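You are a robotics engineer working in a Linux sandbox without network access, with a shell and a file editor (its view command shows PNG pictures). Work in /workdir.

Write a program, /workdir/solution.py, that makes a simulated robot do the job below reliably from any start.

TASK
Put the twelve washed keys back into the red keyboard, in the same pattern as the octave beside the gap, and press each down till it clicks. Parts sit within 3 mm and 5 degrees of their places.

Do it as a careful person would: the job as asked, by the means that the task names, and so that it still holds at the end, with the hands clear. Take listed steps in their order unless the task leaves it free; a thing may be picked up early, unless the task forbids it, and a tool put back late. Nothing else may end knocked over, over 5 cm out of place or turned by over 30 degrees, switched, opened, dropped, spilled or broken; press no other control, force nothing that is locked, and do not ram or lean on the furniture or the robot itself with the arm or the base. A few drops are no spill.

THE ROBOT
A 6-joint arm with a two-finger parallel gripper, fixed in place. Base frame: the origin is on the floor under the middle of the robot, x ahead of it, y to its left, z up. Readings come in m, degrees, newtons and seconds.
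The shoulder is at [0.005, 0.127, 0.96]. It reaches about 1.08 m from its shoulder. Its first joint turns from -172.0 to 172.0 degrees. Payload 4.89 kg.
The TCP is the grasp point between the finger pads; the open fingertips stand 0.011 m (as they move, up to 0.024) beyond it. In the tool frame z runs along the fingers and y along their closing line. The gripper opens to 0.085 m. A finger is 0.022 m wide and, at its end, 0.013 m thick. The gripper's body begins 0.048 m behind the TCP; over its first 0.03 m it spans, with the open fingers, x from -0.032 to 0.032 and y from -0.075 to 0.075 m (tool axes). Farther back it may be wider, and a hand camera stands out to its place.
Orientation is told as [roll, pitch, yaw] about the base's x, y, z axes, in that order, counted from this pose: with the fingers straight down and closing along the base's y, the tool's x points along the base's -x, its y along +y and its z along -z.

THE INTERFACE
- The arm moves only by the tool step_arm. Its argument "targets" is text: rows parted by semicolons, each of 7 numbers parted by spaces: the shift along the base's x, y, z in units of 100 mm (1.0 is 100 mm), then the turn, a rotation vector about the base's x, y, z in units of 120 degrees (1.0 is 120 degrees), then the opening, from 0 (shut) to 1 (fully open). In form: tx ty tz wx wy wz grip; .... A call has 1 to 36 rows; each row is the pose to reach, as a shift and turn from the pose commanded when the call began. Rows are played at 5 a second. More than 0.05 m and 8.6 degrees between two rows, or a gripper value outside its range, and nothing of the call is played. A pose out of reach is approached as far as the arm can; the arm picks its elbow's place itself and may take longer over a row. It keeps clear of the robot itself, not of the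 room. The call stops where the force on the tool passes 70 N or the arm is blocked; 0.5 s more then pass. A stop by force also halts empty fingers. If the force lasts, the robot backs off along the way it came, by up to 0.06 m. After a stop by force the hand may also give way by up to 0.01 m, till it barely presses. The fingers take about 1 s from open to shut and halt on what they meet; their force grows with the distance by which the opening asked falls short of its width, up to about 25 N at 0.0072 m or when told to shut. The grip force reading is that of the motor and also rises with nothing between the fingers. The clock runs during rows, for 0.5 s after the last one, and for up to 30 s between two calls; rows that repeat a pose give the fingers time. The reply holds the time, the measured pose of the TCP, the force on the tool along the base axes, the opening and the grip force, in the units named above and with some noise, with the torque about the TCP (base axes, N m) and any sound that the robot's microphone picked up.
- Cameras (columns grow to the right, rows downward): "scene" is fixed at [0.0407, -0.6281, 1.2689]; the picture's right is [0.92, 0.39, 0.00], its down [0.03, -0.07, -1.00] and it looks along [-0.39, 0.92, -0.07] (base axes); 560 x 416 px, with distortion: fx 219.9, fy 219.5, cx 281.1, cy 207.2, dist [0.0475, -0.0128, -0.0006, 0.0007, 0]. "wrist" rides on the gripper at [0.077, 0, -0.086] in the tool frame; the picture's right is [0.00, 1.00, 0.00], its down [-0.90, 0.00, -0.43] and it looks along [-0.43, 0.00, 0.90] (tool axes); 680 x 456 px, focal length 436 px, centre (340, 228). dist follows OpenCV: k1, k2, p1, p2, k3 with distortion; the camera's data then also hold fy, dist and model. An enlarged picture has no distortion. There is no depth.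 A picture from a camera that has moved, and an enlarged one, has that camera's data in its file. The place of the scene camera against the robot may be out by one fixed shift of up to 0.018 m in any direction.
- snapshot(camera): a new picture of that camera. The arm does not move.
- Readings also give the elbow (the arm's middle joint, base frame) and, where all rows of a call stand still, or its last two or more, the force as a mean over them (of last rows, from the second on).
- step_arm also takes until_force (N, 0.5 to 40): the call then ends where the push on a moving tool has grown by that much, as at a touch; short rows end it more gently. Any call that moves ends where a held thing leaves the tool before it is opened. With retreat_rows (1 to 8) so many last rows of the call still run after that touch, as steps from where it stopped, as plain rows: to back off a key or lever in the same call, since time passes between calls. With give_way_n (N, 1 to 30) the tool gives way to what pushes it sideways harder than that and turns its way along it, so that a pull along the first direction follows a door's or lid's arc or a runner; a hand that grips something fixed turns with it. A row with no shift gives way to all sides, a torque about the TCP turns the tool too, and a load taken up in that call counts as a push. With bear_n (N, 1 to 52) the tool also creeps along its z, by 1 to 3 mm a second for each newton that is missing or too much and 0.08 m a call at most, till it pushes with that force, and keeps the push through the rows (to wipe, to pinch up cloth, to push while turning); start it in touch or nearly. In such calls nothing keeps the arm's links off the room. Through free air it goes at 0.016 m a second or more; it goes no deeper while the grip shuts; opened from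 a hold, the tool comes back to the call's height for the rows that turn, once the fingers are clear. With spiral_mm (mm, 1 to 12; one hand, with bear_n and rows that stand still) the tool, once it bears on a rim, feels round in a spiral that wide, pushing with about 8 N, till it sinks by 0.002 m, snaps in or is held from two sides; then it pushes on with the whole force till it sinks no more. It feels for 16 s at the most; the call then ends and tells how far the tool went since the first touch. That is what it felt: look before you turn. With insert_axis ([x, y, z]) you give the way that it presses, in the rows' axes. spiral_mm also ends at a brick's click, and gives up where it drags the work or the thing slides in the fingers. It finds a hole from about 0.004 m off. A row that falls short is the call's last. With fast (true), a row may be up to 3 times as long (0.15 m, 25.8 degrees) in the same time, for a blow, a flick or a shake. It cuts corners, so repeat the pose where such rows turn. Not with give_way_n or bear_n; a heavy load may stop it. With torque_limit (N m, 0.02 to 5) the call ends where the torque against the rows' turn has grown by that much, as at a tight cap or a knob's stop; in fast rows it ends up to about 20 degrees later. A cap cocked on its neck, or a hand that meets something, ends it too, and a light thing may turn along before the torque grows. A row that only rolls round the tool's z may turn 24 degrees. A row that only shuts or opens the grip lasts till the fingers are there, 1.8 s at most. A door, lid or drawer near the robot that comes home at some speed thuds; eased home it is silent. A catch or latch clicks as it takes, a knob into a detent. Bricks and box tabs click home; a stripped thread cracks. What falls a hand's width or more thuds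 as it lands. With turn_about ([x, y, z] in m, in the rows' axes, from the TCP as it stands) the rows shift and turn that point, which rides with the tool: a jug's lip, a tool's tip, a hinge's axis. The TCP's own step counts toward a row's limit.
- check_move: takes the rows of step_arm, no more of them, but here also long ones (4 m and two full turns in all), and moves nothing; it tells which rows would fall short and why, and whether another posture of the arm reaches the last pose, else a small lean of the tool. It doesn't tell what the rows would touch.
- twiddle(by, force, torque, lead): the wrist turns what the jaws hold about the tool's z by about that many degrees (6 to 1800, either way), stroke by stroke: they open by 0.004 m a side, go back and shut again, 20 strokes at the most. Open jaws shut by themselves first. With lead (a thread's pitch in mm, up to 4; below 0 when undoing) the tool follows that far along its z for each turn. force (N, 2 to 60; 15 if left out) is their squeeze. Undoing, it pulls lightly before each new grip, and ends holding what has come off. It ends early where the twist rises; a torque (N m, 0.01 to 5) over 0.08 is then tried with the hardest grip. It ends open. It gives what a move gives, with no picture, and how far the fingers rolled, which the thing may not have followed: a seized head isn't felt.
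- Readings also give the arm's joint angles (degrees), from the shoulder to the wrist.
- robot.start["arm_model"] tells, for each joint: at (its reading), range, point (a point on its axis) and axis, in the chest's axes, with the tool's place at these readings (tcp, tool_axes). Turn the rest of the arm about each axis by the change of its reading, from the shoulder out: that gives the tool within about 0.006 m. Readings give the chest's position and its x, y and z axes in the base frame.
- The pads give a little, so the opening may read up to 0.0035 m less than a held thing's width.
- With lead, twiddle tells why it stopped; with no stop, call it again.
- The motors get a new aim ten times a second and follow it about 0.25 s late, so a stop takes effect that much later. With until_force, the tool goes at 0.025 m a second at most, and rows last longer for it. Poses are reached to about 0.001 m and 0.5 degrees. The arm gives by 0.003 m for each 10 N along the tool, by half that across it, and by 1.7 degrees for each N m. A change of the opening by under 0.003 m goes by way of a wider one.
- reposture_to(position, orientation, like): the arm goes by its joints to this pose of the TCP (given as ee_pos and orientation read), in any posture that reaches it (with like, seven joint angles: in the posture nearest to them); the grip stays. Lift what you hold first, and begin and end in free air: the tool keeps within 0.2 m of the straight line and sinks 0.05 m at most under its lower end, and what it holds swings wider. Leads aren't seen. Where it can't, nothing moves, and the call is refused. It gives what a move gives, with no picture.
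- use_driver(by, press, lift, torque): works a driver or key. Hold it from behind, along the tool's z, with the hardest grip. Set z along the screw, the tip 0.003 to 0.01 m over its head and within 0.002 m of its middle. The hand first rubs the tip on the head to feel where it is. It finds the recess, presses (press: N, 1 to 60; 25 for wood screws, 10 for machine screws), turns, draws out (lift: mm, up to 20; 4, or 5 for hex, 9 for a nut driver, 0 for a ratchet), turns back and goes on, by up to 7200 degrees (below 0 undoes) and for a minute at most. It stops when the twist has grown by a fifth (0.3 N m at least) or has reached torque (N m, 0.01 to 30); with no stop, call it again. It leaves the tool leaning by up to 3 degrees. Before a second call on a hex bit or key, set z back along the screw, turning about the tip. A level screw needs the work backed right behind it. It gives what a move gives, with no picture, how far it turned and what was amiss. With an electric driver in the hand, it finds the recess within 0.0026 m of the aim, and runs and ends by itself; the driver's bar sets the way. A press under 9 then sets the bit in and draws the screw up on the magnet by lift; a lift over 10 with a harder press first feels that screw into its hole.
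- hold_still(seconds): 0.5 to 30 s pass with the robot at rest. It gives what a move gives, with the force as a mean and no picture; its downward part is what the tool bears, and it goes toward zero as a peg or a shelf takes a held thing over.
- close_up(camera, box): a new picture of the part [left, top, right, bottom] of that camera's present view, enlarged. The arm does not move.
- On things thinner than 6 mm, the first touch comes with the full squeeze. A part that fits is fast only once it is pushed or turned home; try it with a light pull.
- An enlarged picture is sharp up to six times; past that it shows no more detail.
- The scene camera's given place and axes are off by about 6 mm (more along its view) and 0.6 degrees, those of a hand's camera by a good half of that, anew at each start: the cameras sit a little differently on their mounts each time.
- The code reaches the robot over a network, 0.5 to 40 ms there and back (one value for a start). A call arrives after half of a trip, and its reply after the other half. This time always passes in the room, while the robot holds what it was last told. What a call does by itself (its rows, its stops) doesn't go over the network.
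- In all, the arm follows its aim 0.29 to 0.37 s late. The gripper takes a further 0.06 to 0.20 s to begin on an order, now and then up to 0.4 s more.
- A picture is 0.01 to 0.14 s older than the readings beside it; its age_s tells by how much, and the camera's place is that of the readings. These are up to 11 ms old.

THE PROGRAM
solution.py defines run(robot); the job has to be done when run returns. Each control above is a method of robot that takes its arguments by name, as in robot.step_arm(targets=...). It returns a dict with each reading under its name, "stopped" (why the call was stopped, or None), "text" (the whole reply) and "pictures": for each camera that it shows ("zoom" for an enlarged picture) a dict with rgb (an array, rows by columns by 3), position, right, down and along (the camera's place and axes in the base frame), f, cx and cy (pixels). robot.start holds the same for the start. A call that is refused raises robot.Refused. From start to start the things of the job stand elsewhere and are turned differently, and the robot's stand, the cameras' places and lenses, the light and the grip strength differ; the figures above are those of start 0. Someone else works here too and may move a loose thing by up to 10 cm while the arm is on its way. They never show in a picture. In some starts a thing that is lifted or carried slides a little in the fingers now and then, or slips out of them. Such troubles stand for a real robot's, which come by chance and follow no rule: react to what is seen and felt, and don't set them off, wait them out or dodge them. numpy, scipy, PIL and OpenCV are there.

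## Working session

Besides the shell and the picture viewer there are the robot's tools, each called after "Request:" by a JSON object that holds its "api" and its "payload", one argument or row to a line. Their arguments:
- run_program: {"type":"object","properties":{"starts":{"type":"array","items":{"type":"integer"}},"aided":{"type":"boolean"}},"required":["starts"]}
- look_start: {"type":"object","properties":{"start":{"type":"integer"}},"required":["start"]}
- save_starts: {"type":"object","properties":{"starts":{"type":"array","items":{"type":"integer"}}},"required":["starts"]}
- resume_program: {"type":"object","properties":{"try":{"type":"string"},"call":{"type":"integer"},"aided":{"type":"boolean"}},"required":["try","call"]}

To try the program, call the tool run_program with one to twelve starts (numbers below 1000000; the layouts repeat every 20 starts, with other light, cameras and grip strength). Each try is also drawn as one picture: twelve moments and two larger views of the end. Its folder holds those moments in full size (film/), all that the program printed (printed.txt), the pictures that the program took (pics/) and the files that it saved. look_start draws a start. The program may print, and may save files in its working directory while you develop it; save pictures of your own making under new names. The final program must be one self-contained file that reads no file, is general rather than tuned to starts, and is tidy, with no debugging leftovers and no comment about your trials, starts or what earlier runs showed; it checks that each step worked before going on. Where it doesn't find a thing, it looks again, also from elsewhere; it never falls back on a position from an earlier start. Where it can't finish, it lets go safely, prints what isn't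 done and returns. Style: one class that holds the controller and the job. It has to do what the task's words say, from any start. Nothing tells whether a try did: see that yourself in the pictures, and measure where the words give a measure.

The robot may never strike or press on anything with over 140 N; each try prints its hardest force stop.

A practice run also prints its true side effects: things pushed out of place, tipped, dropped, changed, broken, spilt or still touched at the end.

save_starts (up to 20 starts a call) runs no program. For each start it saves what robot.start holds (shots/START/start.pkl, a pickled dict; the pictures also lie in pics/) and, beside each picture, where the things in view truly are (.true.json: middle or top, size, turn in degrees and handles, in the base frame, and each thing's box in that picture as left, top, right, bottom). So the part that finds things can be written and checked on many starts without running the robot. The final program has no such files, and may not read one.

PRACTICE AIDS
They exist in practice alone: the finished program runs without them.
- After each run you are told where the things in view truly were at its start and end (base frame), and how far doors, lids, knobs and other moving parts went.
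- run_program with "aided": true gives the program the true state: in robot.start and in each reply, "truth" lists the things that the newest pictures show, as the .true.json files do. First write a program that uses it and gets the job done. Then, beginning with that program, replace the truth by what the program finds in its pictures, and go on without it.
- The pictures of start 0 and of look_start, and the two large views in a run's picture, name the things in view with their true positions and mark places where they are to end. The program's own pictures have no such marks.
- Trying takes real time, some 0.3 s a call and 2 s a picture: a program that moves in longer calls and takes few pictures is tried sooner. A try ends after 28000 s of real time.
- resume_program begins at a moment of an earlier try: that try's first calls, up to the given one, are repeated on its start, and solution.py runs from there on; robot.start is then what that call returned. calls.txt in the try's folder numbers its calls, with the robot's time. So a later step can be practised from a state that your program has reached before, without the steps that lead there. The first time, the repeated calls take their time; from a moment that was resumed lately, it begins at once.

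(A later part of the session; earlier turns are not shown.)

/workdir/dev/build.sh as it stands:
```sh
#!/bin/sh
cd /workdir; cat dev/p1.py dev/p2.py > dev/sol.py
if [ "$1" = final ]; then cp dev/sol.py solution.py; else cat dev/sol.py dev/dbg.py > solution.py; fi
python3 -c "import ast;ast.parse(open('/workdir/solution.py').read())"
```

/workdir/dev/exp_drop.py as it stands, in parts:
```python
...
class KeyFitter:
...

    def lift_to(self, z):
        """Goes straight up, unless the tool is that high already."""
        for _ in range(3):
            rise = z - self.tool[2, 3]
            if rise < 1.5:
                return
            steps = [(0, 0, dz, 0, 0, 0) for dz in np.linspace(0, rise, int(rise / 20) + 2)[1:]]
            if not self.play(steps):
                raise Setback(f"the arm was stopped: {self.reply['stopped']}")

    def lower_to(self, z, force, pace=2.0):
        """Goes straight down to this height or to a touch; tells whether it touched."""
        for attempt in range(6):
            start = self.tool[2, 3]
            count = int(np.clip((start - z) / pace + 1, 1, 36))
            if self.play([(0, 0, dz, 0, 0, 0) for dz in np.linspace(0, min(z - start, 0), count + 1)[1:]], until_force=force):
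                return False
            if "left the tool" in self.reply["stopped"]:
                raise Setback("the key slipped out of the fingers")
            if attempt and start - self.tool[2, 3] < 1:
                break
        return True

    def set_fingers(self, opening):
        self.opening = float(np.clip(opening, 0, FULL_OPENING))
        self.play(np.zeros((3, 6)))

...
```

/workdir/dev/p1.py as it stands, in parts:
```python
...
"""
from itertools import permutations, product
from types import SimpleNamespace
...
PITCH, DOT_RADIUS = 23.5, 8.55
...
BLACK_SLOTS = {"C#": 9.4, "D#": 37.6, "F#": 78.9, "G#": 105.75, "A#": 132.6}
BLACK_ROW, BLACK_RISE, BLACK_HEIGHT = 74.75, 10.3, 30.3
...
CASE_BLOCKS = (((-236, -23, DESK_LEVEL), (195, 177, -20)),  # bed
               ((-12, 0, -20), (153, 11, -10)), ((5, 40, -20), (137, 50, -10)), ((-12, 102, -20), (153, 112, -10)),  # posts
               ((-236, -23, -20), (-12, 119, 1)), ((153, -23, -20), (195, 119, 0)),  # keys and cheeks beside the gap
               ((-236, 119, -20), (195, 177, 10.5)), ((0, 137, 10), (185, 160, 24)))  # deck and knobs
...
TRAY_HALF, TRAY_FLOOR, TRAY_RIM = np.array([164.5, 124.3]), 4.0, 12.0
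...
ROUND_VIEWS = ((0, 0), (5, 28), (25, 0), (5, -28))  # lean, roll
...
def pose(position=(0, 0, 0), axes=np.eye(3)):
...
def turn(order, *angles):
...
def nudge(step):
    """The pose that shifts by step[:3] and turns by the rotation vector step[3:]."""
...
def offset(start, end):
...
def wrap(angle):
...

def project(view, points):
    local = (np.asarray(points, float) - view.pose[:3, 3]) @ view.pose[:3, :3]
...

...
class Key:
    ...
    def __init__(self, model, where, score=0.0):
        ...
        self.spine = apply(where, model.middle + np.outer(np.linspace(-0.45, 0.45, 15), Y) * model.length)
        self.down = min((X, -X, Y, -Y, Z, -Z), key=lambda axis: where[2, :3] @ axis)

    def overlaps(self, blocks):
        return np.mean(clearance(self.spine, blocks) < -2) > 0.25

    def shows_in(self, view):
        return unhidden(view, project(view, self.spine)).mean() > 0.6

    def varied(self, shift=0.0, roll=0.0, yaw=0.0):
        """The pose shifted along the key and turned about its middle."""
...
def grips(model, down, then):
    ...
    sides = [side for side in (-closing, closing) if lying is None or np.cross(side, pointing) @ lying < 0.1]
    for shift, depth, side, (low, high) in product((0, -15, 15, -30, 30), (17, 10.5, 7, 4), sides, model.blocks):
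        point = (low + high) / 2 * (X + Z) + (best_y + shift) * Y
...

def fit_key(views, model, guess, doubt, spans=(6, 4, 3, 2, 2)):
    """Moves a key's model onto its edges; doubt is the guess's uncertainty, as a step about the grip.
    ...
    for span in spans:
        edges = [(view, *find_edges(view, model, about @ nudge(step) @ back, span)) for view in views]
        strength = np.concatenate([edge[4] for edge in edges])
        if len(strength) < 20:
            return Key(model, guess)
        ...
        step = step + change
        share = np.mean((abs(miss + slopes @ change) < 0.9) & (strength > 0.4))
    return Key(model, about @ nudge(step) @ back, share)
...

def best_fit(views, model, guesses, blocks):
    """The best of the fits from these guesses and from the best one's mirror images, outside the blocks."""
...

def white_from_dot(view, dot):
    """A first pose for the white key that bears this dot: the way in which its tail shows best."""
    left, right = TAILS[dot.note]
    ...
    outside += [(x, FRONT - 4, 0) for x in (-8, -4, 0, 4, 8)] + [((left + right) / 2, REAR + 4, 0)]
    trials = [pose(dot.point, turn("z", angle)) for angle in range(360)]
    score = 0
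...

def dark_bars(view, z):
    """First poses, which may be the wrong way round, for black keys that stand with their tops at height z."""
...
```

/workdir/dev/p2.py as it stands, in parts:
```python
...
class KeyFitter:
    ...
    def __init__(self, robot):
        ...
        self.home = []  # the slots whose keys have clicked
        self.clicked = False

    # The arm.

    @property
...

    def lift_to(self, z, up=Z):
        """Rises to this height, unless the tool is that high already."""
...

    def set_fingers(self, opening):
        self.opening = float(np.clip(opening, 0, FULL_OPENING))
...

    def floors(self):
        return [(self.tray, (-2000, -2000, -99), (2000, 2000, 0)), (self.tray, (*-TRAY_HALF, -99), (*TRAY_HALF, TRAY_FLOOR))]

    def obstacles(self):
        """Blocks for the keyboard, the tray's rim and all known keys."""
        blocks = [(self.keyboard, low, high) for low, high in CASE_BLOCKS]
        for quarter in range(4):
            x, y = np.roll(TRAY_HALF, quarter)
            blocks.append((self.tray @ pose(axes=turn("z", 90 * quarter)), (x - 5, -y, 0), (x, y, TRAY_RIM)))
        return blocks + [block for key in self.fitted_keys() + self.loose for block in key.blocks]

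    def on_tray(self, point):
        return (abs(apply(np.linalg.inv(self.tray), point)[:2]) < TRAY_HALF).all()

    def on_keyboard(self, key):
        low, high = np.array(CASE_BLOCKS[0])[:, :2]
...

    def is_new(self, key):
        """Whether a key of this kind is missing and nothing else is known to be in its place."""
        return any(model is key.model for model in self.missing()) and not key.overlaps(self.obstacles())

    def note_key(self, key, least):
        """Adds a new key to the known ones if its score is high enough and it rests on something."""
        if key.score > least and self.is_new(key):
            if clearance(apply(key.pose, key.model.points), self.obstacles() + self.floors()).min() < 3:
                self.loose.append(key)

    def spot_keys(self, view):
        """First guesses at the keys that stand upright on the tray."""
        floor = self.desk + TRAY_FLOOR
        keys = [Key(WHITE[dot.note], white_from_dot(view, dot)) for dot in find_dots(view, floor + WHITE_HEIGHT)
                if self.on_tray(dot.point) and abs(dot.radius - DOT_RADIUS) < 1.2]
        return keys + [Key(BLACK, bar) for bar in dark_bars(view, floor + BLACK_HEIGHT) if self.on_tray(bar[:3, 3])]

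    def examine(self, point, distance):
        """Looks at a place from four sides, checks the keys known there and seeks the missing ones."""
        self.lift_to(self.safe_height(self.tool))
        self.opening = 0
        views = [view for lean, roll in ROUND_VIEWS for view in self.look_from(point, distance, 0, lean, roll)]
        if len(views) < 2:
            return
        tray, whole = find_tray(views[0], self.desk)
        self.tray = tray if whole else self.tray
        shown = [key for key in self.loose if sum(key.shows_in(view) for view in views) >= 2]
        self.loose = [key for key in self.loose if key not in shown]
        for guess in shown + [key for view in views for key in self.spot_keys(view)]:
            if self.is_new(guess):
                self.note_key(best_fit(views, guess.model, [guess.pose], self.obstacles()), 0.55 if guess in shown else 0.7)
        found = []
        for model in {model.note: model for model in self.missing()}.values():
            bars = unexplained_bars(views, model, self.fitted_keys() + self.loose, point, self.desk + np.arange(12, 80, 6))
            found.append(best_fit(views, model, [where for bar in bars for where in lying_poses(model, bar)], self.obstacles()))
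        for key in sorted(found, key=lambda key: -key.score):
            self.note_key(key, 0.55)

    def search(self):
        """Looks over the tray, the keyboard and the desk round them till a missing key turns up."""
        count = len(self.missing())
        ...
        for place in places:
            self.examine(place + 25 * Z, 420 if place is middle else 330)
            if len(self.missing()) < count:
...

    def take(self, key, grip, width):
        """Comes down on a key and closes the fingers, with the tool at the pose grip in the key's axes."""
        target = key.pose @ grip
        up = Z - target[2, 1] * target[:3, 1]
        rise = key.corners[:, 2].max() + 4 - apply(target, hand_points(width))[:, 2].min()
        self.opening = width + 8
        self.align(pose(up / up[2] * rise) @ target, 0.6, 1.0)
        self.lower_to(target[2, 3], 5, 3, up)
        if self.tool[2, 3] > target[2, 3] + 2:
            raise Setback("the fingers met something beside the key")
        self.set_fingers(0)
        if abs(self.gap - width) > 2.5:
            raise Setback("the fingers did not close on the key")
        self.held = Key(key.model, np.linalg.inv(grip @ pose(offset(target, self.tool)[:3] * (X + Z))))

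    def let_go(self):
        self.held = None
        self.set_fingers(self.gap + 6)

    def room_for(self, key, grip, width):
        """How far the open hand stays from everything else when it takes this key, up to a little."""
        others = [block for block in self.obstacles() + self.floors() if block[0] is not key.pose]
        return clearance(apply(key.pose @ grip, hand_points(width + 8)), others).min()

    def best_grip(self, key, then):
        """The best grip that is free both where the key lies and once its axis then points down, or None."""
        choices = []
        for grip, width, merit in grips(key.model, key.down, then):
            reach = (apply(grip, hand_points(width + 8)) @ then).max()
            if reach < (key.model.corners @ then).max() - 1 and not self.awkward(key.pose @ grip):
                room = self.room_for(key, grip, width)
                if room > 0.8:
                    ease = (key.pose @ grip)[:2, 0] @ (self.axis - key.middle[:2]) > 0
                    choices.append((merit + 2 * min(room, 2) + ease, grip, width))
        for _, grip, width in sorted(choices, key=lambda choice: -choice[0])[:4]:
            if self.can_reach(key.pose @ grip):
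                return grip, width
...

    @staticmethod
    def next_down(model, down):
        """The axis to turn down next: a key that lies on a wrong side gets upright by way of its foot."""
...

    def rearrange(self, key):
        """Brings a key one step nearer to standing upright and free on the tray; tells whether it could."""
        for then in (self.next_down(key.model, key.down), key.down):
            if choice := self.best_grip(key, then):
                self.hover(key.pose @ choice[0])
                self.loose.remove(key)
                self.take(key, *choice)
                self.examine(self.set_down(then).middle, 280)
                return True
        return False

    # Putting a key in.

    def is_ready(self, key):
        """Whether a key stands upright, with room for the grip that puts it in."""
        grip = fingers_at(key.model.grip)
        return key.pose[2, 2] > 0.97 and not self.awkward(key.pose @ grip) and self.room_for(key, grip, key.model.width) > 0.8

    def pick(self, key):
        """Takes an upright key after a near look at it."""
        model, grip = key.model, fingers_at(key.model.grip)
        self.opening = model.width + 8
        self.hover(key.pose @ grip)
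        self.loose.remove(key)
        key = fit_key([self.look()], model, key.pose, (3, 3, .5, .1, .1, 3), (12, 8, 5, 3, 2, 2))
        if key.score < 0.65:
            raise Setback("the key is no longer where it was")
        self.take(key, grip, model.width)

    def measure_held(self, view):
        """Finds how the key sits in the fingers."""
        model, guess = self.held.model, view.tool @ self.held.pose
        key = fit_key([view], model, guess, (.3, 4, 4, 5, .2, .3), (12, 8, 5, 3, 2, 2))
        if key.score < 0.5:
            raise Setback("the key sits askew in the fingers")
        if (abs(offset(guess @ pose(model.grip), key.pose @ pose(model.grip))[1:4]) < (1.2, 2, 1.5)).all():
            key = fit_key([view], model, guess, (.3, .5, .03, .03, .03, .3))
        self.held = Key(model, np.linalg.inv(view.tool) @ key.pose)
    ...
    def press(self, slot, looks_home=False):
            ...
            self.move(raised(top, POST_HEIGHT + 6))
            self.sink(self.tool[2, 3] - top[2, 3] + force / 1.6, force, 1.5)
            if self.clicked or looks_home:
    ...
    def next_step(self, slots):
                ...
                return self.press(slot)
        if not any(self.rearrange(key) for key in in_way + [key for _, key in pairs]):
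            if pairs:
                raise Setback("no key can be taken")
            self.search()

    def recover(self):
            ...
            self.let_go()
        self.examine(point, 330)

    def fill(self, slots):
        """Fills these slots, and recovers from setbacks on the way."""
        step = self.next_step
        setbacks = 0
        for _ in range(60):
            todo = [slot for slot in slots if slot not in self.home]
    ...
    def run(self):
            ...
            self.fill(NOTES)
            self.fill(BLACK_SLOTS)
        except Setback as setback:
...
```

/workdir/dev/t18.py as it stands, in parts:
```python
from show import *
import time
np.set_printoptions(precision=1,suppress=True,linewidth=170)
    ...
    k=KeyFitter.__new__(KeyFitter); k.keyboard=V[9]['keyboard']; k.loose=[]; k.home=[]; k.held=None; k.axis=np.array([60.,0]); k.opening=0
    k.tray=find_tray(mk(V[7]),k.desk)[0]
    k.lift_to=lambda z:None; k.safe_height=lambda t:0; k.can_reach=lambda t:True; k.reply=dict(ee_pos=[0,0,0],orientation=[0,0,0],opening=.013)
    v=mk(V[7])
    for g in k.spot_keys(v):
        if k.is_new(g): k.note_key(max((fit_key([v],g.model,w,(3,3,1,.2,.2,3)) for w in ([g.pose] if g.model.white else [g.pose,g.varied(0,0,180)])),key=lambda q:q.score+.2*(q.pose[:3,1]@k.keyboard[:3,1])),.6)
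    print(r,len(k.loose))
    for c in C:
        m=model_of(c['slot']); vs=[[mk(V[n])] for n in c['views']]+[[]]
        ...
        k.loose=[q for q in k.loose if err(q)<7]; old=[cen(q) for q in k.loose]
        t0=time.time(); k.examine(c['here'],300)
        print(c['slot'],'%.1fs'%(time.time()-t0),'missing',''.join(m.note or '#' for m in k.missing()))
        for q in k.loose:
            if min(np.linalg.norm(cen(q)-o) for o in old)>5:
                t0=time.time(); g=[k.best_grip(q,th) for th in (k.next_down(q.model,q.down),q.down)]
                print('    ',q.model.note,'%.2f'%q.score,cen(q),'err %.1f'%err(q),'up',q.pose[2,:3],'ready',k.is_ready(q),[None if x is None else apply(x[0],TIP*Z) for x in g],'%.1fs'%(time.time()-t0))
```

```bash
kill -- -$(cat /tmp/bash_jobs.1000/c47476746cc2/pid); cd /workdir/dev; sed -i 's/    for c in C:/    for c in C[:int(os.environ.get("N",9))]:/; s/^import time/import time,os/' t18.py; N=1 timeout 200 python3 -u -m cProfile -s cumtime t18.py 018_start9 | head -40 | cut -c1-150
```

```text
018_start9 7
C 13.4s missing ####
     C 1.05 [143.1 746.3 757.8] err 0.4 up [-0. -0.  1.] ready False [array([-4.5, 45. , -4. ]), array([-4.5, 45. , -4. ])] 0.8s
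     None 0.56 [156.6 781.  745.6] err 39.6 up [-0.  0. -1.] ready False [None, None] 0.5s
         2899970 function calls (2881948 primitive calls) in 17.035 seconds

   Ordered by: cumulative time

   ncalls  tottime  percall  cumtime  percall filename:lineno(function)
    538/1    0.008    0.000   17.036   17.036 {built-in method builtins.exec}
        1    0.004    0.004   17.036   17.036 t18.py:1(<module>)
        1    0.007    0.007   13.426   13.426 sol.py:896(examine)
2955/2795    0.004    0.000    9.771    0.003 {built-in method builtins.max}
        4    0.000    0.000    9.530    2.383 sol.py:415(best_fit)
      170    0.004    0.000    9.524    0.056 sol.py:417(fits)
      171    0.480    0.003    9.435    0.055 sol.py:370(fit_key)
     2935    1.544    0.001    6.936    0.002 sol.py:338(find_edges)
        2    0.096    0.048    3.463    1.731 sol.py:471(unexplained_bars)
     1080    2.831    0.003    2.831    0.003 {filter2D}
       73    0.006    0.000    2.791    0.038 __init__.py:1(<module>)
     2995    0.613    0.000    2.084    0.001 sol.py:326(silhouette)
     7105    0.223    0.000    1.492    0.000 sol.py:383(misses)
        4    0.009    0.002    1.327    0.332 sol.py:956(best_grip)
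    661/1    0.007    0.000    1.171    1.171 <frozen importlib._bootstrap>:1349(_find_and_load)
    659/1    0.005    0.000    1.171    1.171 <frozen importlib._bootstrap>:1304(_find_and_load_unlocked)
    631/1    0.004    0.000    1.170    1.170 <frozen importlib._bootstrap>:911(_load_unlocked)
    517/1    0.002    0.000    1.170    1.170 <frozen importlib._bootstrap_external>:1017(exec_module)
   1561/3    0.004    0.000    1.170    0.390 <frozen importlib._bootstrap>:480(_call_with_frames_removed)
        1    0.000    0.000    1.169    1.169 show.py:1(<module>)
    88214    1.158    0.000    1.158    0.000 {method 'reduce' of 'numpy.ufunc' objects}
        1    0.000    0.000    1.103    1.103 sol.py:1(<module>)
      105    0.003    0.000    1.082    0.010 sol.py:951(room_for)
     6547    0.370    0.000    1.027    0.000 sol.py:122(unhidden)
    30373    0.999    0.000    1.012    0.000 sol.py:103(project)
        4    0.002    0.000    0.805    0.201 sol.py:889(spot_keys)
  530/211    0.002    0.000    0.794    0.004 <frozen importlib._bootstrap>:1398(_handle_fromlist)
      262    0.424    0.002    0.784    0.003 sol.py:94(clearance)
   518/80    0.001    0.000    0.771    0.010 {built-in method builtins.__import__}
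    47537    0.576    0.000    0.759    0.000 sol.py:69(apply)
     2580    0.026    0.000    0.664    0.000 _filters.py:687(gaussian_filter1d)
```

```bash
cd /workdir/dev; cat > ed.py <<'E'
def sub(s,a,b):
    assert s.count(a)==1,(s.count(a),a); return s.replace(a,b)
def between(s,a,b,new):
    i=s.index(a); j=s.index(b,i); return s[:i]+new+s[j:]
E
python3 - <<'E'
from ed import *
s=open('p2.py').read()
s=between(s,'        found = []\n','    def search','''        return views

    def seek(self, point, distance):
        """Examines a place for missing keys of the colour in hand, however they lie, and looks closer at any find."""
        views = self.examine(point, distance)
        models = list({model.note: model for model in self.missing() if model.white == self.whites_first}.values())
        if len(views) < 2 or not models:
            return
        bars = unexplained_bars(views, models[0], self.fitted_keys() + self.loose, point, self.desk + np.arange(12, 80, 6))
        found = [best_fit(views, model, [where for bar in bars for where in lying_poses(model, bar)], self.obstacles())
                 for model in models]
        for key in sorted(found, key=lambda key: -key.score):
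            if self.note_key(key, 0.45):
                self.examine(key.middle, 280)

''')
s=sub(s,'''        if len(views) < 2:
            return
        tray, whole = find_tray(views[0], self.desk)
        self.tray = tray if whole else self.tray
''','''        for tray, whole in (find_tray(view, self.desk) for view in views[:1]):
            self.tray = tray if whole else self.tray
''')
s=sub(s,'''"""Looks at a place from four sides, checks the keys known there and seeks the missing ones."""''','''"""Looks at a place from four sides, checks the keys known there and adds those upright on the tray."""''')
s=between(s,'    def note_key','    def spot_keys','''    def note_key(self, key, least):
        """Adds a new key to the known ones if its score is high enough and it rests on something."""
        fits = key.score > least and self.is_new(key) and \\
            clearance(apply(key.pose, key.model.points), self.obstacles() + self.floors()).min() < 3
        self.loose += [key] * bool(fits)
        return fits

''')
s=sub(s,"self.examine(place + 25 * Z, 420","self.seek(place + 25 * Z, 420")
s=sub(s,"        self.examine(point, 330)","        self.seek(point, 330)")
s=sub(s,"        self.clicked = False\n\n    # The arm.","        self.clicked = False\n        self.whites_first = True\n\n    # The arm.")
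s=sub(s,"        step = self.next_step\n        setbacks = 0\n","        self.whites_first = slots[0] in WHITE\n        step = self.next_step\n        setbacks = 0\n")
s=sub(s,"self.fill(BLACK_SLOTS)","self.fill(list(BLACK_SLOTS))")
open('p2.py','w').write(s)
s=open('t18.py').read()
s=sub(s,"t0=time.time(); k.examine(c['here'],300)","k.whites_first=m.white; ex=KeyFitter.examine; k.examine=lambda p,d:ex(k,p,d) if d==300 else None; t0=time.time(); k.seek(c['here'],300)")
s=sub(s,"    v=mk(V[7])\n    for g in k.spot_keys(v):","    for v,g in [(v,g) for v in [mk(d) for d in V if d['tool'][2,3]>1040][1:3] for g in k.spot_keys(v)]:")
s=sub(s,"    k.tray=find_tray(mk(V[7]),k.desk)[0]","    k.tray=find_tray(mk(V[7]),k.desk)[0]; print(find_tray(mk(V[7]),k.desk)[1])")
open('t18.py','w').write(s)
E
./build.sh; (timeout 500 python3 -u t18.py 018_start9 018_start3 > /tmp/a.txt 2>&1 & timeout 500 python3 -u t18.py 018_start18 > /tmp/b.txt 2>&1; wait); cat /tmp/a.txt /tmp/b.txt
```

```text
True
018_start9 7
C 6.0s missing #####
     C 1.05 [143.1 746.3 757.8] err 0.4 up [-0. -0.  1.] ready False [array([-4.5, 45. , -7. ]), array([-4.5, 45. , -7. ])] 0.6s
G 25.1s missing #####
     G 0.50 [239.5 711.4 774.6] err 48.6 up [-0.  -0.2 -1. ] ready False [None, array([-1.5, 45. , -3. ])] 0.4s
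A 38.4s missing ####
     None 0.83 [429.4 641.6 739. ] err 0.7 up [0. 0. 1.] ready True [array([  0.,   0., -17.]), array([  0.,   0., -17.])] 0.9s
     G 1.03 [203.4 679.3 766.6] err 0.8 up [-0.   0.2  1. ] ready False [array([-1.5, 45. , -4. ]), array([-1.5, 45. , -4. ])] 0.7s
     A 0.92 [224.7 655.  766.3] err 0.4 up [-1.   0.1 -0. ] ready False [None, None] 0.3s
D 55.0s missing DB###
     None 0.82 [584.9 485.8 738.9] err 0.2 up [0. 0. 1.] ready True [array([  0.,   0., -17.]), array([  0.,   0., -17.])] 0.6s
C# 43.3s missing DB#
     None 0.77 [377.6 651.2 739.2] err 0.4 up [-0.  0.  1.] ready True [array([  0.,   0., -17.]), array([  0.,   0., -17.])] 0.7s
     None 0.66 [505.4 564.5 739.8] err 1.9 up [-0.1 -0.   1. ] ready True [array([  0.,   0., -17.]), array([  0.,   0., -17.])] 0.4s
F# 28.4s missing DB
     None 0.78 [544.6 525.3 740.4] err 2.0 up [-0.1 -0.   1. ] ready True [array([  0.,   0., -17.]), array([  0.,   0., -17.])] 0.5s
     None 0.46 [371.9 682.9 727.6] err 3.3 up [ 1.  0. -0.] ready False [None, None] 0.3s
A# 29.1s missing DB#
     None 0.50 [299.2 621.8 726.3] err 1.2 up [-1. -0.  0.] ready False [None, None] 0.4s
True
018_start3 11
F 12.7s missing F
     None 0.82 [362.4 567.3 738.9] err 0.5 up [ 0. -0.  1.] ready True [array([  0.,   0., -17.]), array([  0.,   0., -17.])] 0.9s
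B 17.5s missing F
     B 0.71 [200.2 576.2 730.4] err 0.5 up [ 0.  0. -1.] ready False [None, None] 0.3s
G 19.9s missing FGB
A 18.6s missing FG
     A 0.93 [135.1 645.4 766.9] err 0.4 up [-0.   0.2  1. ] ready True [array([  1.5,  45. , -17. ]), array([  1.5,  45. , -17. ])] 0.6s
     B 0.75 [180.  593.1 769.8] err 0.2 up [ 0.  0. -1.] ready False [None, array([ 5.1, 45. , -3. ])] 0.3s
C# 26.2s missing FGB#
F# 15.0s missing FGB##
A# 16.6s missing FGB#
     None 0.97 [425.2 485.9 739.2] err 0.3 up [-0.  0.  1.] ready True [array([  0.,   0., -17.]), array([  0.,   0., -17.])] 0.4s
     None 0.48 [341.6 582.6 729.7] err 0.9 up [1. 0. 0.] ready False [None, None] 0.3s
True
018_start18 10
F 56.7s missing ###
     F 0.87 [590.1 260.4 744.5] err 1.2 up [ 0.7 -0.1  0.7] ready False [None, None] 0.1s
G 70.8s missing ###
     G 1.02 [588.2 384.6 733.8] err 0.9 up [-0.  0.  1.] ready True [array([-1.5, 45. , -7. ]), array([-1.5, 45. , -7. ])] 0.6s
D 35.5s missing ###
     D 0.87 [589.8 511.  756. ] err 0.2 up [ 0.9 -0.   0.4] ready False [None, None] 0.2s
E 48.6s missing ###
     B 0.86 [589.1 291.3 734.3] err 1.3 up [ 0. -0.  1.] ready False [array([ 5.1, 45. , -4. ]), array([ 5.1, 45. , -4. ])] 0.8s
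     F 0.75 [589.6 267.9 735.6] err 1.5 up [1. 0. 0.] ready False [None, None] 0.3s
     E 0.73 [589.2 231.5 735.4] err 1.0 up [-1.  0.  0.] ready False [None, None] 0.3s
C# 14.1s missing ###
     None 0.60 [672.9 403.1 715. ] err 67.5 up [0.4 0.  0.9] ready False [None, None] 0.5s
F# 55.3s missing ###
     None 0.58 [666.3 420.  727. ] err 3.3 up [ 1.  -0.   0.1] ready False [None, None] 0.3s
A# 36.0s missing ##
     None 0.75 [706.4 239.8 738.2] err 1.0 up [ 0. -0.  1.] ready True [array([  0.,   0., -17.]), array([  0.,   0., -17.])] 1.0s
     None 0.62 [662.5 419.9 738.5] err 0.8 up [ 1. -0. -0.] ready False [None, None] 0.5s
```

```bash
cd /workdir/dev; python3 - <<'E'
from ed import *
s=open('p2.py').read()
s=between(s,'    def spot_keys','    def examine','''    def spot_keys(self, view):
        """First guesses at upright keys: white ones by their stickers, black ones only on the tray."""
        keys, eye = [], view.pose[:3, 3]
        for dot in find_dots(view, self.keyboard[2, 3]):
            dot.point = eye + (dot.point - eye) * DOT_RADIUS / dot.radius
            if 10 < dot.point[2] - self.desk < 80 and any(model.note == dot.note for model in self.missing()):
                keys.append(Key(WHITE[dot.note], white_from_dot(view, dot)))
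        bars = dark_bars(view, self.desk + TRAY_FLOOR + BLACK_HEIGHT)
        return keys + [Key(BLACK, bar) for bar in bars if self.on_tray(bar[:3, 3])]

''')
s=between(s,'        for guess in shown + [','        return views','''        for key in shown:
            self.note_key(best_fit(views, key.model, [key.pose], self.obstacles()), 0.5)
        for view in views:
            for guess in filter(self.is_new, self.spot_keys(view)):
                self.note_key(best_fit(views, guess.model, [guess.pose], self.obstacles(), thorough=False), 0.65)
''')
open('p2.py','w').write(s)
s=open('p1.py').read()
s=between(s,'def best_fit','def white_from_dot','''def best_fit(views, model, guesses, blocks, thorough=True):
    """The best fit outside the blocks from these guesses, from the best one's mirror images and from beside it."""
    def best_of(starts):
        keys = [fit_key(views, model, start, (4, 6, 6, 6, 15, 4), (10, 7, 5, 3, 2, 2)) for start in starts]
        for key in keys:
            plausible = sum(key.shows_in(view) for view in views) >= 2 and not key.overlaps(blocks)
            key.score = (key.score + 0.12 * sticker_vote(views, key)) * plausible
        return max(keys, key=lambda key: key.score)

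    best = best_of(guesses)
    for _ in range(3 if thorough or best.score > 0.45 else 0):
        starts = [best.varied(0, roll, yaw) for roll, yaw in ((180, 0), (0, 180), (180, 180))]
        if thorough and best.score < 0.75:
            starts += [best.varied(shift, roll) for shift, roll in product((-24, -12, 12, 24), (0, 180))]
            starts += [best.varied(0, roll) for roll in (-90, -45, 45, 90)]
        rival = best_of(starts)
        if rival.score < best.score + 0.005:
            break
        best = rival
    return best


''')
open('p1.py','w').write(s)
s=open('t18.py').read()
s=sub(s,"        print(c['slot'],'%.1fs'%","        pickle.dump((k.loose,k.tray),open(f'/tmp/{r}_{c[\"views\"][0]}.pkl','wb'))\n        print(c['slot'],c['views'][0],'%.1fs'%")
open('t18.py','w').write(s)
E
./build.sh; (timeout 500 python3 -u t18.py 018_start9 018_start3 > /tmp/a.txt 2>&1 & timeout 500 python3 -u t18.py 018_start18 > /tmp/b.txt 2>&1; wait); cat /tmp/a.txt /tmp/b.txt | sed 's/array//g' | cut -c1-130
```

```text
True
018_start9 6
C 9 7.2s missing B#####
     C 1.05 [143.1 746.3 757.8] err 0.4 up [-0. -0.  1.] ready False [([-4.5, 45. , -7. ]), ([-4.5, 45. , -7. ])] 0.6s
G 13 7.6s missing B#####
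     G 1.01 [203.5 679.3 766.8] err 0.6 up [-0.   0.2  1. ] ready True [([ -1.5,  45. , -17. ]), ([ -1.5,  45. , -17. ])] 0.5s
A 17 10.2s missing B####
     None 0.83 [429.4 641.6 739. ] err 0.7 up [0. 0. 1.] ready True [([  0.,   0., -17.]), ([  0.,   0., -17.])] 0.7s
     A 0.92 [224.7 655.  766.3] err 0.4 up [-1.   0.1 -0. ] ready False [None, None] 0.2s
D 21 13.4s missing DB####
C# 27 6.8s missing DB##
     None 0.77 [377.6 651.2 739.2] err 0.4 up [-0.  0.  1.] ready True [([  0.,   0., -17.]), ([  0.,   0., -17.])] 0.7s
     None 0.66 [505.4 564.5 739.8] err 1.9 up [-0.1 -0.   1. ] ready True [([  0.,   0., -17.]), ([  0.,   0., -17.])] 0.4s
F# 31 7.4s missing DB###
A# 36 9.0s missing DB###
     None 0.50 [299.2 621.8 726.3] err 1.2 up [-1. -0.  0.] ready False [None, None] 0.4s
True
018_start3 8
F 9 27.6s missing CFAB
     G 1.06 [224.  538.1 733.9] err 0.1 up [-0.  0.  1.] ready True [([ -1.5,  45. , -17. ]), ([ -1.5,  45. , -17. ])] 0.6s
     None 0.82 [362.4 567.3 738.9] err 0.5 up [ 0. -0.  1.] ready True [([  0.,   0., -17.]), ([  0.,   0., -17.])] 0.8s
     D 0.81 [252.2 510.4 733.8] err 4.5 up [ 0.  0. -1.] ready False [None, ([ 0., 45., -3.])] 0.3s
B 13 27.5s missing CFA
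     D 0.57 [225.9 484.  733.6] err 37.1 up [-0.  0. -1.] ready False [None, ([ 0., 45., -3.])] 0.3s
     B 0.70 [200.1 576.3 730.3] err 0.5 up [ 0.  0. -1.] ready False [None, None] 0.3s
G 17 29.1s missing DFGAB
     C 1.09 [255.3 507.1 734.1] err 0.3 up [-0.  0.  1.] ready True [([ -4.5,  45. , -17. ]), ([ -4.5,  45. , -17. ])] 0.7s
A 21 23.4s missing DFG
     A 0.93 [135.1 645.4 766.9] err 0.4 up [-0.   0.2  1. ] ready True [([  1.5,  45. , -17. ]), ([  1.5,  45. , -17. ])] 0.7s
     B 0.75 [180.  593.1 769.8] err 0.2 up [ 0.  0. -1.] ready False [None, ([ 5.1, 45. , -3. ])] 0.3s
C# 25 8.7s missing DFGB#
F# 29 8.2s missing DFGB##
A# 35 8.6s missing DFGB##
     None 0.97 [425.2 485.9 739.2] err 0.3 up [-0.  0.  1.] ready True [([  0.,   0., -17.]), ([  0.,   0., -17.])] 0.5s
True
018_start18 7
F 10 18.1s missing B###
     E 0.98 [588.  239.2 734. ] err 1.3 up [-0. -0.  1.] ready False [None, None] 0.6s
     A 1.09 [588.1 196.  734. ] err 0.9 up [-0. -0.  1.] ready True [([  1.5,  45. , -17. ]), ([  1.5,  45. , -17. ])] 0.5s
     C 1.09 [588.2 328.  734.2] err 0.8 up [-0.  0.  1.] ready True [([ -4.5,  45. , -17. ]), ([ -4.5,  45. , -17. ])] 0.6s
     G 1.07 [588.4 371.9 734.3] err 0.7 up [-0.  0.  1.] ready True [([ -1.5,  45. , -17. ]), ([ -1.5,  45. , -17. ])] 0.6s
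     D 0.95 [588.2 108.2 734. ] err 0.8 up [-0. -0. -1.] ready False [None, ([ 0., 45., -3.])] 0.3s
     F 0.45 [589.8 259.1 745.6] err 2.8 up [ 0.9 -0.   0.4] ready False [None, None] 0.1s
G 14 10.2s missing ###
     G 1.02 [588.2 384.6 733.8] err 0.9 up [-0.  0.  1.] ready True [([-1.5, 45. , -7. ]), ([-1.5, 45. , -7. ])] 0.7s
     B 0.83 [588.6 286.1 733.5] err 0.7 up [ 0. -0.  1.] ready False [None, None] 0.7s
D 18 7.6s missing ##
     None 0.67 [704.8 296.4 739.6] err 2.7 up [-0.1 -0.   1. ] ready True [([  0.,   0., -17.]), ([  0.,   0., -17.])] 0.7s
     D 0.87 [589.8 511.  756. ] err 0.2 up [ 0.9 -0.   0.4] ready False [None, None] 0.2s
E 22 12.9s missing ##
     B 0.85 [589.  291.3 734.3] err 1.2 up [ 0. -0.  1.] ready False [([ 5.1, 45. , -4. ]), ([ 5.1, 45. , -4. ])] 0.7s
     F 0.75 [589.6 267.9 735.6] err 1.5 up [1. 0. 0.] ready False [None, None] 0.3s
     E 0.73 [589.2 231.5 735.4] err 1.0 up [-1.  0.  0.] ready False [None, None] 0.3s
C# 26 9.3s missing ##
     None 0.60 [672.9 403.1 715. ] err 67.5 up [0.4 0.  0.9] ready False [None, None] 0.6s
F# 31 13.8s missing ##
     None 0.57 [666.3 420.2 726.9] err 3.0 up [ 1.  -0.   0.1] ready False [None, None] 0.4s
A# 37 9.4s missing ###
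     None 0.75 [706.4 239.8 738.2] err 1.0 up [ 0. -0.  1.] ready True [([  0.,   0., -17.]), ([  0.,   0., -17.])] 0.9s
```

```bash
cd /workdir/dev; python3 - <<'E'
from ed import *
s=open('p1.py').read()
s=sub(s,"from itertools import permutations, product","from itertools import combinations, permutations, product")
s=sub(s,'''def project(view''','''def nearby(blocks, points, margin):
    return [block for block in blocks if clearance(points, [block]).min() < margin]


def project(view''')
s=sub(s,'''    def shows_in(self, view):
        return unhidden(view, project(view, self.spine)).mean() > 0.6
''','''    def shows_in(self, views, share):
        """Whether at least two views hold this share of the key's length."""
        return sum(unhidden(view, project(view, self.spine)).mean() > share for view in views) >= 2
''')
s=sub(s,'''        self.down = min((X, -X, Y, -Y, Z, -Z), key=lambda axis: where[2, :3] @ axis)
''','''        self.down = min((X, -X, Y, -Y, Z, -Z), key=lambda axis: where[2, :3] @ axis)
        self.roll = 0 if self.down[1] else wrap(4 * heading(where[2, [2, 0]])) / 4  # how far it is off lying flat
''')
s=sub(s,"product((0, -15, 15, -30, 30), (17","product((0, -15, 15, -30, 30, -45, 45), (17")
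s=sub(s,"def fit_key(views, model, guess, doubt, spans=(6, 4, 3, 2, 2)):",'''def in_sight(view, points, blocks):
    """Which of these points have none of the blocks close in front of them."""
    towards = view.pose[:3, 3] - points
    probes = points + np.arange(4, 50, 6)[:, None, None] * towards / np.linalg.norm(towards, axis=1, keepdims=True)
    return (clearance(probes.reshape(-1, 3), blocks).reshape(probes.shape[:2]) > -0.5).all(0)


def fit_key(views, model, guess, doubt, spans=(6, 4, 3, 2, 2), blocks=()):''')
s=sub(s,'''        edges = [(view, *find_edges(view, model, about @ nudge(step) @ back, span)) for view in views]
        strength = np.concatenate([edge[4] for edge in edges])
''','''        now = about @ nudge(step) @ back
        edges = [(view, *find_edges(view, model, now, span)) for view in views]
        visible = np.concatenate([in_sight(edge[0], apply(now, edge[1]), blocks) for edge in edges])
        strength = np.concatenate([edge[4] for edge in edges]) * visible
''')
s=sub(s,"share = np.mean((abs(miss + slopes @ change) < 0.9) & (strength > 0.4))","share = np.sum((abs(miss + slopes @ change) < 0.9) & (strength > 0.4)) / np.sum(0.3 + 0.7 * visible)")
s=sub(s,'''        keys = [fit_key(views, model, start, (4, 6, 6, 6, 15, 4), (10, 7, 5, 3, 2, 2)) for start in starts]
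        for key in keys:
            plausible = sum(key.shows_in(view) for view in views) >= 2 and not key.overlaps(blocks)
            key.score = (key.score + 0.12 * sticker_vote(views, key)) * plausible
''','''        near = nearby(blocks, np.vstack([Key(model, start).spine for start in starts]), 35)
        keys = [fit_key(views, model, start, (4, 6, 6, 6, 15, 4), (10, 7, 5, 3, 2, 2), near) for start in starts]
        for key in keys:
            key.score = (key.score + 0.12 * sticker_vote(views, key)) * (key.shows_in(views, 0.6) and not key.overlaps(near))
''')
s=sub(s,'''def dark_bars(''','''def white_keys_by_dots(views, z):
    """First guesses at the white keys whose stickers show in two views, at about height z."""
    keys = []
    for (view, dot), (other, twin) in combinations([(view, dot) for view in views for dot in find_dots(view, z)], 2):
        if view is not other and dot.note == twin.note:
            eyes = view.pose[:3, 3], other.pose[:3, 3]
            rays = np.c_[dot.point - eyes[0], eyes[1] - twin.point]
            scales = np.linalg.lstsq(rays, eyes[1] - eyes[0], rcond=None)[0]
            point = eyes[0] + scales[0] * rays[:, 0]
            if np.linalg.norm(eyes[0] + rays @ scales - eyes[1]) < 2 and abs(scales[0] * dot.radius - DOT_RADIUS) < 0.8 \\
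                    and all(np.linalg.norm(key.pose[:3, 3] - point) > 8 for key in keys):
                keys.append(Key(WHITE[dot.note], white_from_dot(view, dot, point)))
    return keys


def dark_bars(''')
s=sub(s,"def white_from_dot(view, dot):","def white_from_dot(view, dot, point):")
s=sub(s,'''that bears this dot: the way''','''that bears this dot at this point: the way''')
s=sub(s,"trials = [pose(dot.point, turn(\"z\", angle)) for angle in range(360)]","trials = [pose(point, axes) for axes in turn(\"z\", np.arange(360)[:, None])]")
open('p1.py','w').write(s)

s=open('p2.py').read()
s=between(s,'    def lift_to','    def set_fingers','''    def lift_to(self, z):
        """Goes straight up, unless the tool is that high already."""
        for _ in range(3):
            rise = z - self.tool[2, 3]
            if rise < 1.5:
                return
            if not self.play(np.linspace(0, (0, 0, rise, 0, 0, 0), int(rise / 20) + 2)[1:]):
                raise Setback(f"the arm was stopped ({self.reply['stopped']})")

    def push(self, shift, force, pace):
        """Goes by this shift, or till the push has grown by the force; tells whether it was stopped."""
        steps = np.linspace(0, (*shift, 0, 0, 0), min(int(np.linalg.norm(shift) / pace) + 2, 35))[1:]
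        return not self.play([*steps, steps[-1]], until_force=force)

    def lower_to(self, z, force, pace=2.0):
        """Goes straight down to this height or to a touch, which is felt twice to be sure of it."""
        touched = False
        for _ in range(5):
            start = self.tool[2, 3]
            if start < z + 0.8:
                return
            touched, again = self.push((z - start) * Z, force, pace), touched
            if touched and again and start - self.tool[2, 3] < 1:
                return

''')
s=sub(s,"self.sink(self.tool[2, 3] - top[2, 3] + force / 1.6, force, 1.5)","self.push((top[2, 3] - self.tool[2, 3] - force / 1.6) * Z, force, 1.5)")
s=between(s,'    def floors','    def on_tray','''    def floors(self):
        return [(self.tray, (-2000, -2000, -99), (2000, 2000, 0)), (self.tray, (*-TRAY_HALF, -99), (*TRAY_HALF, TRAY_FLOOR))]

    def obstacles(self, but=None):
        """Blocks for the keyboard, the tray's rim and all known keys but one."""
        blocks = [(self.keyboard, low, high) for low, high in CASE_BLOCKS]
        for quarter in range(4):
            x, y = np.roll(TRAY_HALF, quarter)
            blocks.append((self.tray @ pose(axes=turn("z", 90 * quarter)), (x - 5, -y, 0), (x, y, TRAY_RIM)))
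        return blocks + [block for key in self.fitted_keys() + self.loose if key is not but for block in key.blocks]

    def solids(self, but=None):
        return self.floors() + self.obstacles(but)

''')
s=between(s,'    def is_new','    def search','''    def is_new(self, key):
        """Whether a key of this kind is missing and nothing else is known to be in its place."""
        return any(model is key.model for model in self.missing()) and not key.overlaps(self.solids())

    def note_key(self, key, least):
        """Adds a new key to the known ones if it scores enough; a doubtful one has to rest on something."""
        rests = clearance(apply(key.pose, key.model.points), self.solids()).min() < 3
        if key.score > (least if rests else 0.75) and self.is_new(key):
            self.loose.append(key)

    def examine(self, point, distance):
        """Looks at a place from four sides, checks the keys known there and adds the upright ones; gives the views."""
        self.lift_to(self.safe_height(self.tool))
        self.opening = 0
        views = [view for lean, roll in ROUND_VIEWS for view in self.look_from(point, distance, 0, lean, roll)]
        for tray, whole in (find_tray(view, self.desk) for view in views[:1]):
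            self.tray = tray if whole else self.tray
        for key in [key for key in self.loose if key.shows_in(views, 0.9)]:
            self.loose.remove(key)
            self.note_key(best_fit(views, key.model, [key.pose], self.solids()), 0.55)
        guesses = white_keys_by_dots(views, self.keyboard[2, 3])
        guesses += [Key(BLACK, bar) for view in views for bar in dark_bars(view, self.desk + TRAY_FLOOR + BLACK_HEIGHT)
                    if self.on_tray(bar[:3, 3])]
        for guess in guesses:
            if guess.shows_in(views, 0.6 if guess.model.white else 0.9) and self.is_new(guess):
                self.note_key(best_fit(views, guess.model, [guess.pose], self.solids(), guess.model.white), 0.65)
        return views

    def seek(self, point, distance):
        """Examines a place for missing keys of the colour in hand, however they lie, and looks closer at any find."""
        views = self.examine(point, distance)
        models = list({model.note: model for model in self.missing() if model.white == self.whites_first}.values())
        if len(views) < 2 or not models:
            return
        bars = unexplained_bars(views, models[0], self.fitted_keys() + self.loose, point, self.desk + np.arange(12, 80, 6))
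        found = [best_fit(views, model, [where for bar in bars for where in lying_poses(model, bar)], self.solids())
                 for model in models]
        for key in sorted(found, key=lambda key: -key.score):
            self.note_key(key, 0.45)
            if key in self.loose:
                self.examine(key.middle, 280)

''')
s=between(s,'    def take','    @staticmethod\n    def next_down','''    def take(self, key, grip, width):
        """Comes down on a key and closes the fingers, with the tool at the pose grip in the axes of the key laid flat."""
        target, spread = key.varied(roll=-key.roll) @ grip, key.spread(width)
        rise = key.corners[:, 2].max() + 4 - apply(target, hand_points(width))[:, 2].min()
        self.opening = spread + 8
        self.align(raised(target, rise), 0.6, 1.0)
        self.lower_to(target[2, 3], 5, 3)
        if self.tool[2, 3] > target[2, 3] + 2:
            raise Setback("the fingers met something beside the key")
        self.set_fingers(0)
        if not width - 2.5 < self.gap < spread + 2.5:
            raise Setback("the fingers did not close on the key")
        self.held = Key(key.model, np.linalg.inv(grip @ pose(offset(target, self.tool)[:3] * (X + Z))))

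    def let_go(self):
        self.held = None
        self.set_fingers(self.gap + 6)

    @staticmethod
    def room_for(key, grip, width, solids):
        """How far the open hand stays from the solids when it takes a key, or that key as it is lifted."""
        hand = apply(key.varied(roll=-key.roll) @ grip, hand_points(key.spread(width) + 8))
        return clearance(np.vstack([hand, key.spine + 20 * Z]), solids).min()

    def free_grips(self, key, then, solids):
        """The grips, the best first, that are free both where a key lies and once its axis then points down."""
        choices, solids = [], nearby(solids, key.spine, 70)
        for grip, width, merit in grips(key.model, key.down, then):
            target = key.varied(roll=-key.roll) @ grip
            above_floor = (key.model.corners @ then).max() - (apply(grip, hand_points(width + 8)) @ then).max()
            if above_floor > 1 and not self.awkward(target) and (room := self.room_for(key, grip, width, solids)) > 0.8:
                camera_inward = target[:2, 0] @ (self.axis - key.middle[:2]) > 0
                choices.append((merit + 2 * min(room, 2) + camera_inward, grip, width))
        return [choice[1:] for choice in sorted(choices, key=lambda choice: -choice[0])]

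''')
s=between(s,'    def rearrange','    # Putting a key in','''    def rearrange(self, key):
        """Brings a key one step nearer to standing upright and free on the tray; tells whether it could."""
        steady = abs(key.roll) < 10 and not self.on_keyboard(key)
        for then in [self.next_down(key.model, key.down)] * steady + [key.down]:
            for grip, width in self.free_grips(key, then, self.solids(key))[:4]:
                if self.can_reach(key.pose @ grip):
                    self.hover(key.varied(roll=-key.roll) @ grip)
                    self.loose.remove(key)
                    self.take(key, grip, width)
                    self.seek(self.set_down(then).middle, 280)
                    return True
        return False

    def drag(self, key):
        """Slides a hemmed-in key under the fingertips to where it can be taken; tells whether there was a way."""
        solids, yaw = self.solids(key), heading(key.pose[:, 1])
        body = apply(key.pose, key.model.points) + Z
        slack = min(clearance(body, solids).min(), 0) - 1.5
        top = np.array([*key.middle[:2], key.corners[:, 2].max()])
        fingers = [pose(top, turn("z", yaw + spin)) @ fingers_at(across * X) for spin, across in product(range(0, 360, 90), (0, -5, 5, -10, 10))]
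        for length, way in product(range(10, 140, 10), range(0, 360, 90)):
            path = np.linspace(0, turn("z", yaw + way) @ X * length, length // 5 + 1)
            moved = Key(key.model, pose(path[-1]) @ key.pose)
            if clearance(np.vstack(body + path[:, None]), solids).min() > slack and self.free_grips(moved, key.down, solids):
                for tool in fingers:
                    swept = np.vstack(apply(tool, hand_points(0)) + path[::2, None])
                    if not self.awkward(tool) and clearance(swept - 2 * Z, solids).min() > 0.5 and self.can_reach(tool):
                        self.hover(tool)
                        self.align(raised(tool, 6), 1, 1)
                        self.lower_to(tool[2, 3] - 15, 3, 1.5)
                        self.push(path[-1] * (1 + 8 / length), 12, 4)
                        self.loose[self.loose.index(key)] = moved
                        self.seek(moved.middle, 280)
                        return True
        return False

''')
s=sub(s,"self.room_for(key, grip, key.model.width) > 0.8","\\\n            self.room_for(key, grip, key.model.width, self.solids(key)) > 0.8")
s=sub(s,'''        if not any(self.rearrange(key) for key in in_way + [key for _, key in pairs]):
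            if pairs:
                raise Setback("no key can be taken")
            self.search()
''','''        for stuck in (in_way, [key for _, key in pairs]):
            if any(map(self.rearrange, stuck)) or any(map(self.drag, stuck)):
                return
        if pairs:
            raise Setback("no key can be taken")
        self.search()
''')
s=sub(s,"return key.pose[2, 2] > 0.97 and not","return key.pose[2, 2] > 0.97 and abs(key.roll) < 5 and not")
open('p2.py','w').write(s)
s=open('p1.py').read()
s=sub(s,'''    def varied(self''','''    def spread(self, width):
        """How wide a part of this width is from above, as the key lies."""
        return width + self.model.height * abs(np.sin(np.radians(self.roll))) * np.cos(np.radians(self.roll))

    def varied(self''')
open('p1.py','w').write(s)
s=open('dbg.py').read()
s=sub(s,'"sink",','"push", "solids", "free_grips",')
open('dbg.py','w').write(s)
s=open('t18.py').read()
s=between(s,"    for v,g in [(v,g)","    print(r,len(k.loose))",'''    for d in V:
        for name,w,q in d.get('fits',[]):
            g=Key(WHITE.get(name,BLACK),w,q)
            if q>.8 and abs(g.middle[2]-k.desk-4-g.model.height/2)<3 and k.is_new(g): k.loose.append(g if w[:3,1]@k.keyboard[:3,1]>0 else Key(g.model,g.varied(0,0,180),q))
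''')
s=sub(s,"g=[k.best_grip(q,th) for th in (k.next_down(q.model,q.down),q.down)]","g=[(k.free_grips(q,th,k.solids(q))+[None])[0] for th in (k.next_down(q.model,q.down),q.down)]; dr=[]; k.hover=k.align=k.lower_to=lambda *a:0; k.push=lambda *a:dr.append(a[0]); L=list(k.loose); k.seek=lambda *a:0; g[1] is None and k.drag(q); k.loose=L; del k.seek")
s=sub(s,"'%.1fs'%(time.time()-t0))\n","'flat',Key(q.model,q.varied(roll=-q.roll)).roll,dr,'%.1fs'%(time.time()-t0))\n") if 0 else s.replace("for x in g],","for x in g],'%.0f %.0f'%(q.roll,Key(q.model,q.varied(roll=-q.roll)).roll),dr,").replace("for q in k.loose:\n            if min","for q in list(k.loose):\n            if min")
open('t18.py','w').write(s)
E
./build.sh; (timeout 500 python3 -u t18.py 018_start9 018_start3 > /tmp/a.txt 2>&1 & timeout 500 python3 -u t18.py 018_start18 > /tmp/b.txt 2>&1; wait); cat /tmp/a.txt /tmp/b.txt | sed 's/array//g' | cut -c1-160
```

```text
True
018_start9 10
C 9 1.3s missing ##
     C 1.05 [143.1 746.3 757.8] err 0.4 up [-0. -0.  1.] ready False [([-4.5, 45. , -7. ]), ([-4.5, 45. , -7. ])] -0 -1 [] 0.5s
G 13 11.2s missing ##
     G 0.47 [239.5 711.2 772.8] err 48.3 up [-0.  -0.1 -1. ] ready False [None, ([-1.5, 45. , -3. ])] 1 1 [] 0.3s
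A 17 9.2s missing ##
     G 1.03 [203.4 679.3 766.6] err 0.8 up [-0.   0.2  1. ] ready False [([ -1.5,  90. , -17. ]), ([ -1.5,  90. , -17. ])] -1 -1 [] 0.4s
     A 0.92 [224.7 655.  766.3] err 0.4 up [-1.   0.1 -0. ] ready False [None, ([  6.1,  90. , -10. ])] -1 -2 [] 0.2s
D 21 12.9s missing B##
     D 1.01 [388.6 509.6 753.6] err 0.7 up [-0. -0.  1.] ready True [([  0.,  45., -17.]), ([  0.,  45., -17.])] -1 -2 [] 0.3s
C# 27 8.5s missing B#
     None 0.81 [377.7 651.2 739.2] err 0.4 up [-0.  0.  1.] ready True [([  0.,   0., -17.]), ([  0.,   0., -17.])] -1 -3 [] 0.2s
     None 0.58 [533.  528.8 739.8] err 13.6 up [ 0.1 -0.  -1. ] ready False [None, ([  0. ,   0. , -13.3])] -5 -9 [] 0.1s
F# 31 6.2s missing B##
     None 0.73 [370.4 685.1 726.5] err 0.6 up [ 1. -0. -0.] ready False [None, None] 1 2 [([41.8, 40.2,  0. ])] 1.5s
A# 36 10.3s missing B##
     None 0.51 [299.2 621.6 726.4] err 1.1 up [-1. -0.  0.] ready False [None, None] 2 4 [([-82.5, -69.7,   0. ])] 3.2s
True
018_start3 10
F 9 3.3s missing 
     F 0.92 [180.2 591.9 770.2] err 0.3 up [0. 0. 1.] ready True [([ -5.1,  45. , -17. ]), ([ -5.1,  45. , -17. ])] 0 1 [] 0.6s
     None 0.82 [362.4 567.3 738.9] err 0.5 up [ 0. -0.  1.] ready True [([  0.,   0., -17.]), ([  0.,   0., -17.])] 0 0 [] 0.4s
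     None 0.75 [323.2 606.4 739. ] err 0.4 up [-0. -0.  1.] ready True [([  0.,   0., -17.]), ([  0.,   0., -17.])] -0 -0 [] 0.4s
B 13 14.2s missing 
     B 0.73 [200.1 576.3 730.3] err 0.5 up [ 0.  0. -1.] ready False [None, None] -2 -4 [] 14.5s
G 17 10.1s missing B
     G 0.83 [194.4 572.7 750.5] err 0.7 up [0. 0. 1.] ready False [None, None] 0 0 [([ 20. , -19.6,   0. ])] 1.3s
A 21 12.0s missing B
     A 0.93 [135.1 645.4 766.9] err 0.4 up [-0.   0.2  1. ] ready True [([  1.5,  45. , -17. ]), ([  1.5,  45. , -17. ])] -0 -0 [] 0.3s
C# 25 7.6s missing B#
F# 29 9.1s missing B##
A# 35 8.7s missing B#
     None 0.97 [425.2 485.9 739.2] err 0.3 up [-0.  0.  1.] ready True [([  0.,   0., -17.]), ([  0.,   0., -17.])] -1 -2 [] 0.2s
     None 0.57 [341.4 582.7 730.2] err 0.8 up [ 1. -0. -0.] ready False [None, None] 1 2 [] 2.7s
True
018_start18 12
F 10 18.5s missing 
     F 0.65 [589.8 259.3 743.6] err 2.1 up [ 0.6 -0.1  0.8] ready False [None, None] 40 -9 [] 4.2s
G 14 8.0s missing 
     G 1.02 [588.2 384.6 733.8] err 0.9 up [-0.  0.  1.] ready True [([-1.5, 45. , -7. ]), ([-1.5, 45. , -7. ])] -1 -1 [] 0.3s
D 18 8.9s missing 
     D 0.87 [589.8 511.  756. ] err 0.2 up [ 0.9 -0.   0.4] ready False [None, None] -21 -41 [([-38. ,  -0.2,   0. ])] 1.2s
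E 22 14.0s missing 
     B 0.84 [589.  291.1 734.3] err 1.4 up [ 0. -0.  1.] ready False [([ 5.1, 45. , -7. ]), ([ 5.1, 45. , -7. ])] 2 3 [] 0.3s
     F 0.78 [589.6 267.9 735.5] err 1.5 up [1. 0. 0.] ready False [None, None] -1 -1 [] 4.8s
     E 0.75 [589.2 231.5 735.4] err 1.0 up [-1.  0.  0.] ready False [None, None] 0 0 [] 3.7s
C# 26 9.9s missing 
     None 0.48 [591.7 493.6 741.5] err 22.7 up [-0.1 -0.1 -1. ] ready False [None, None] 6 12 [([-67.9,  -3.3,   0. ])] 3.3s
F# 31 16.3s missing ##
     None 0.58 [666.3 420.2 727. ] err 3.0 up [ 1.  -0.   0.1] ready False [None, None] -6 -13 [([88. ,  0.7,  0. ])] 2.5s
A# 37 10.4s missing ##
     None 0.62 [662.5 419.9 738.5] err 0.8 up [ 1. -0. -0.] ready False [None, None] 3 6 [([16.3, -7.7,  0. ])] 0.3s
```

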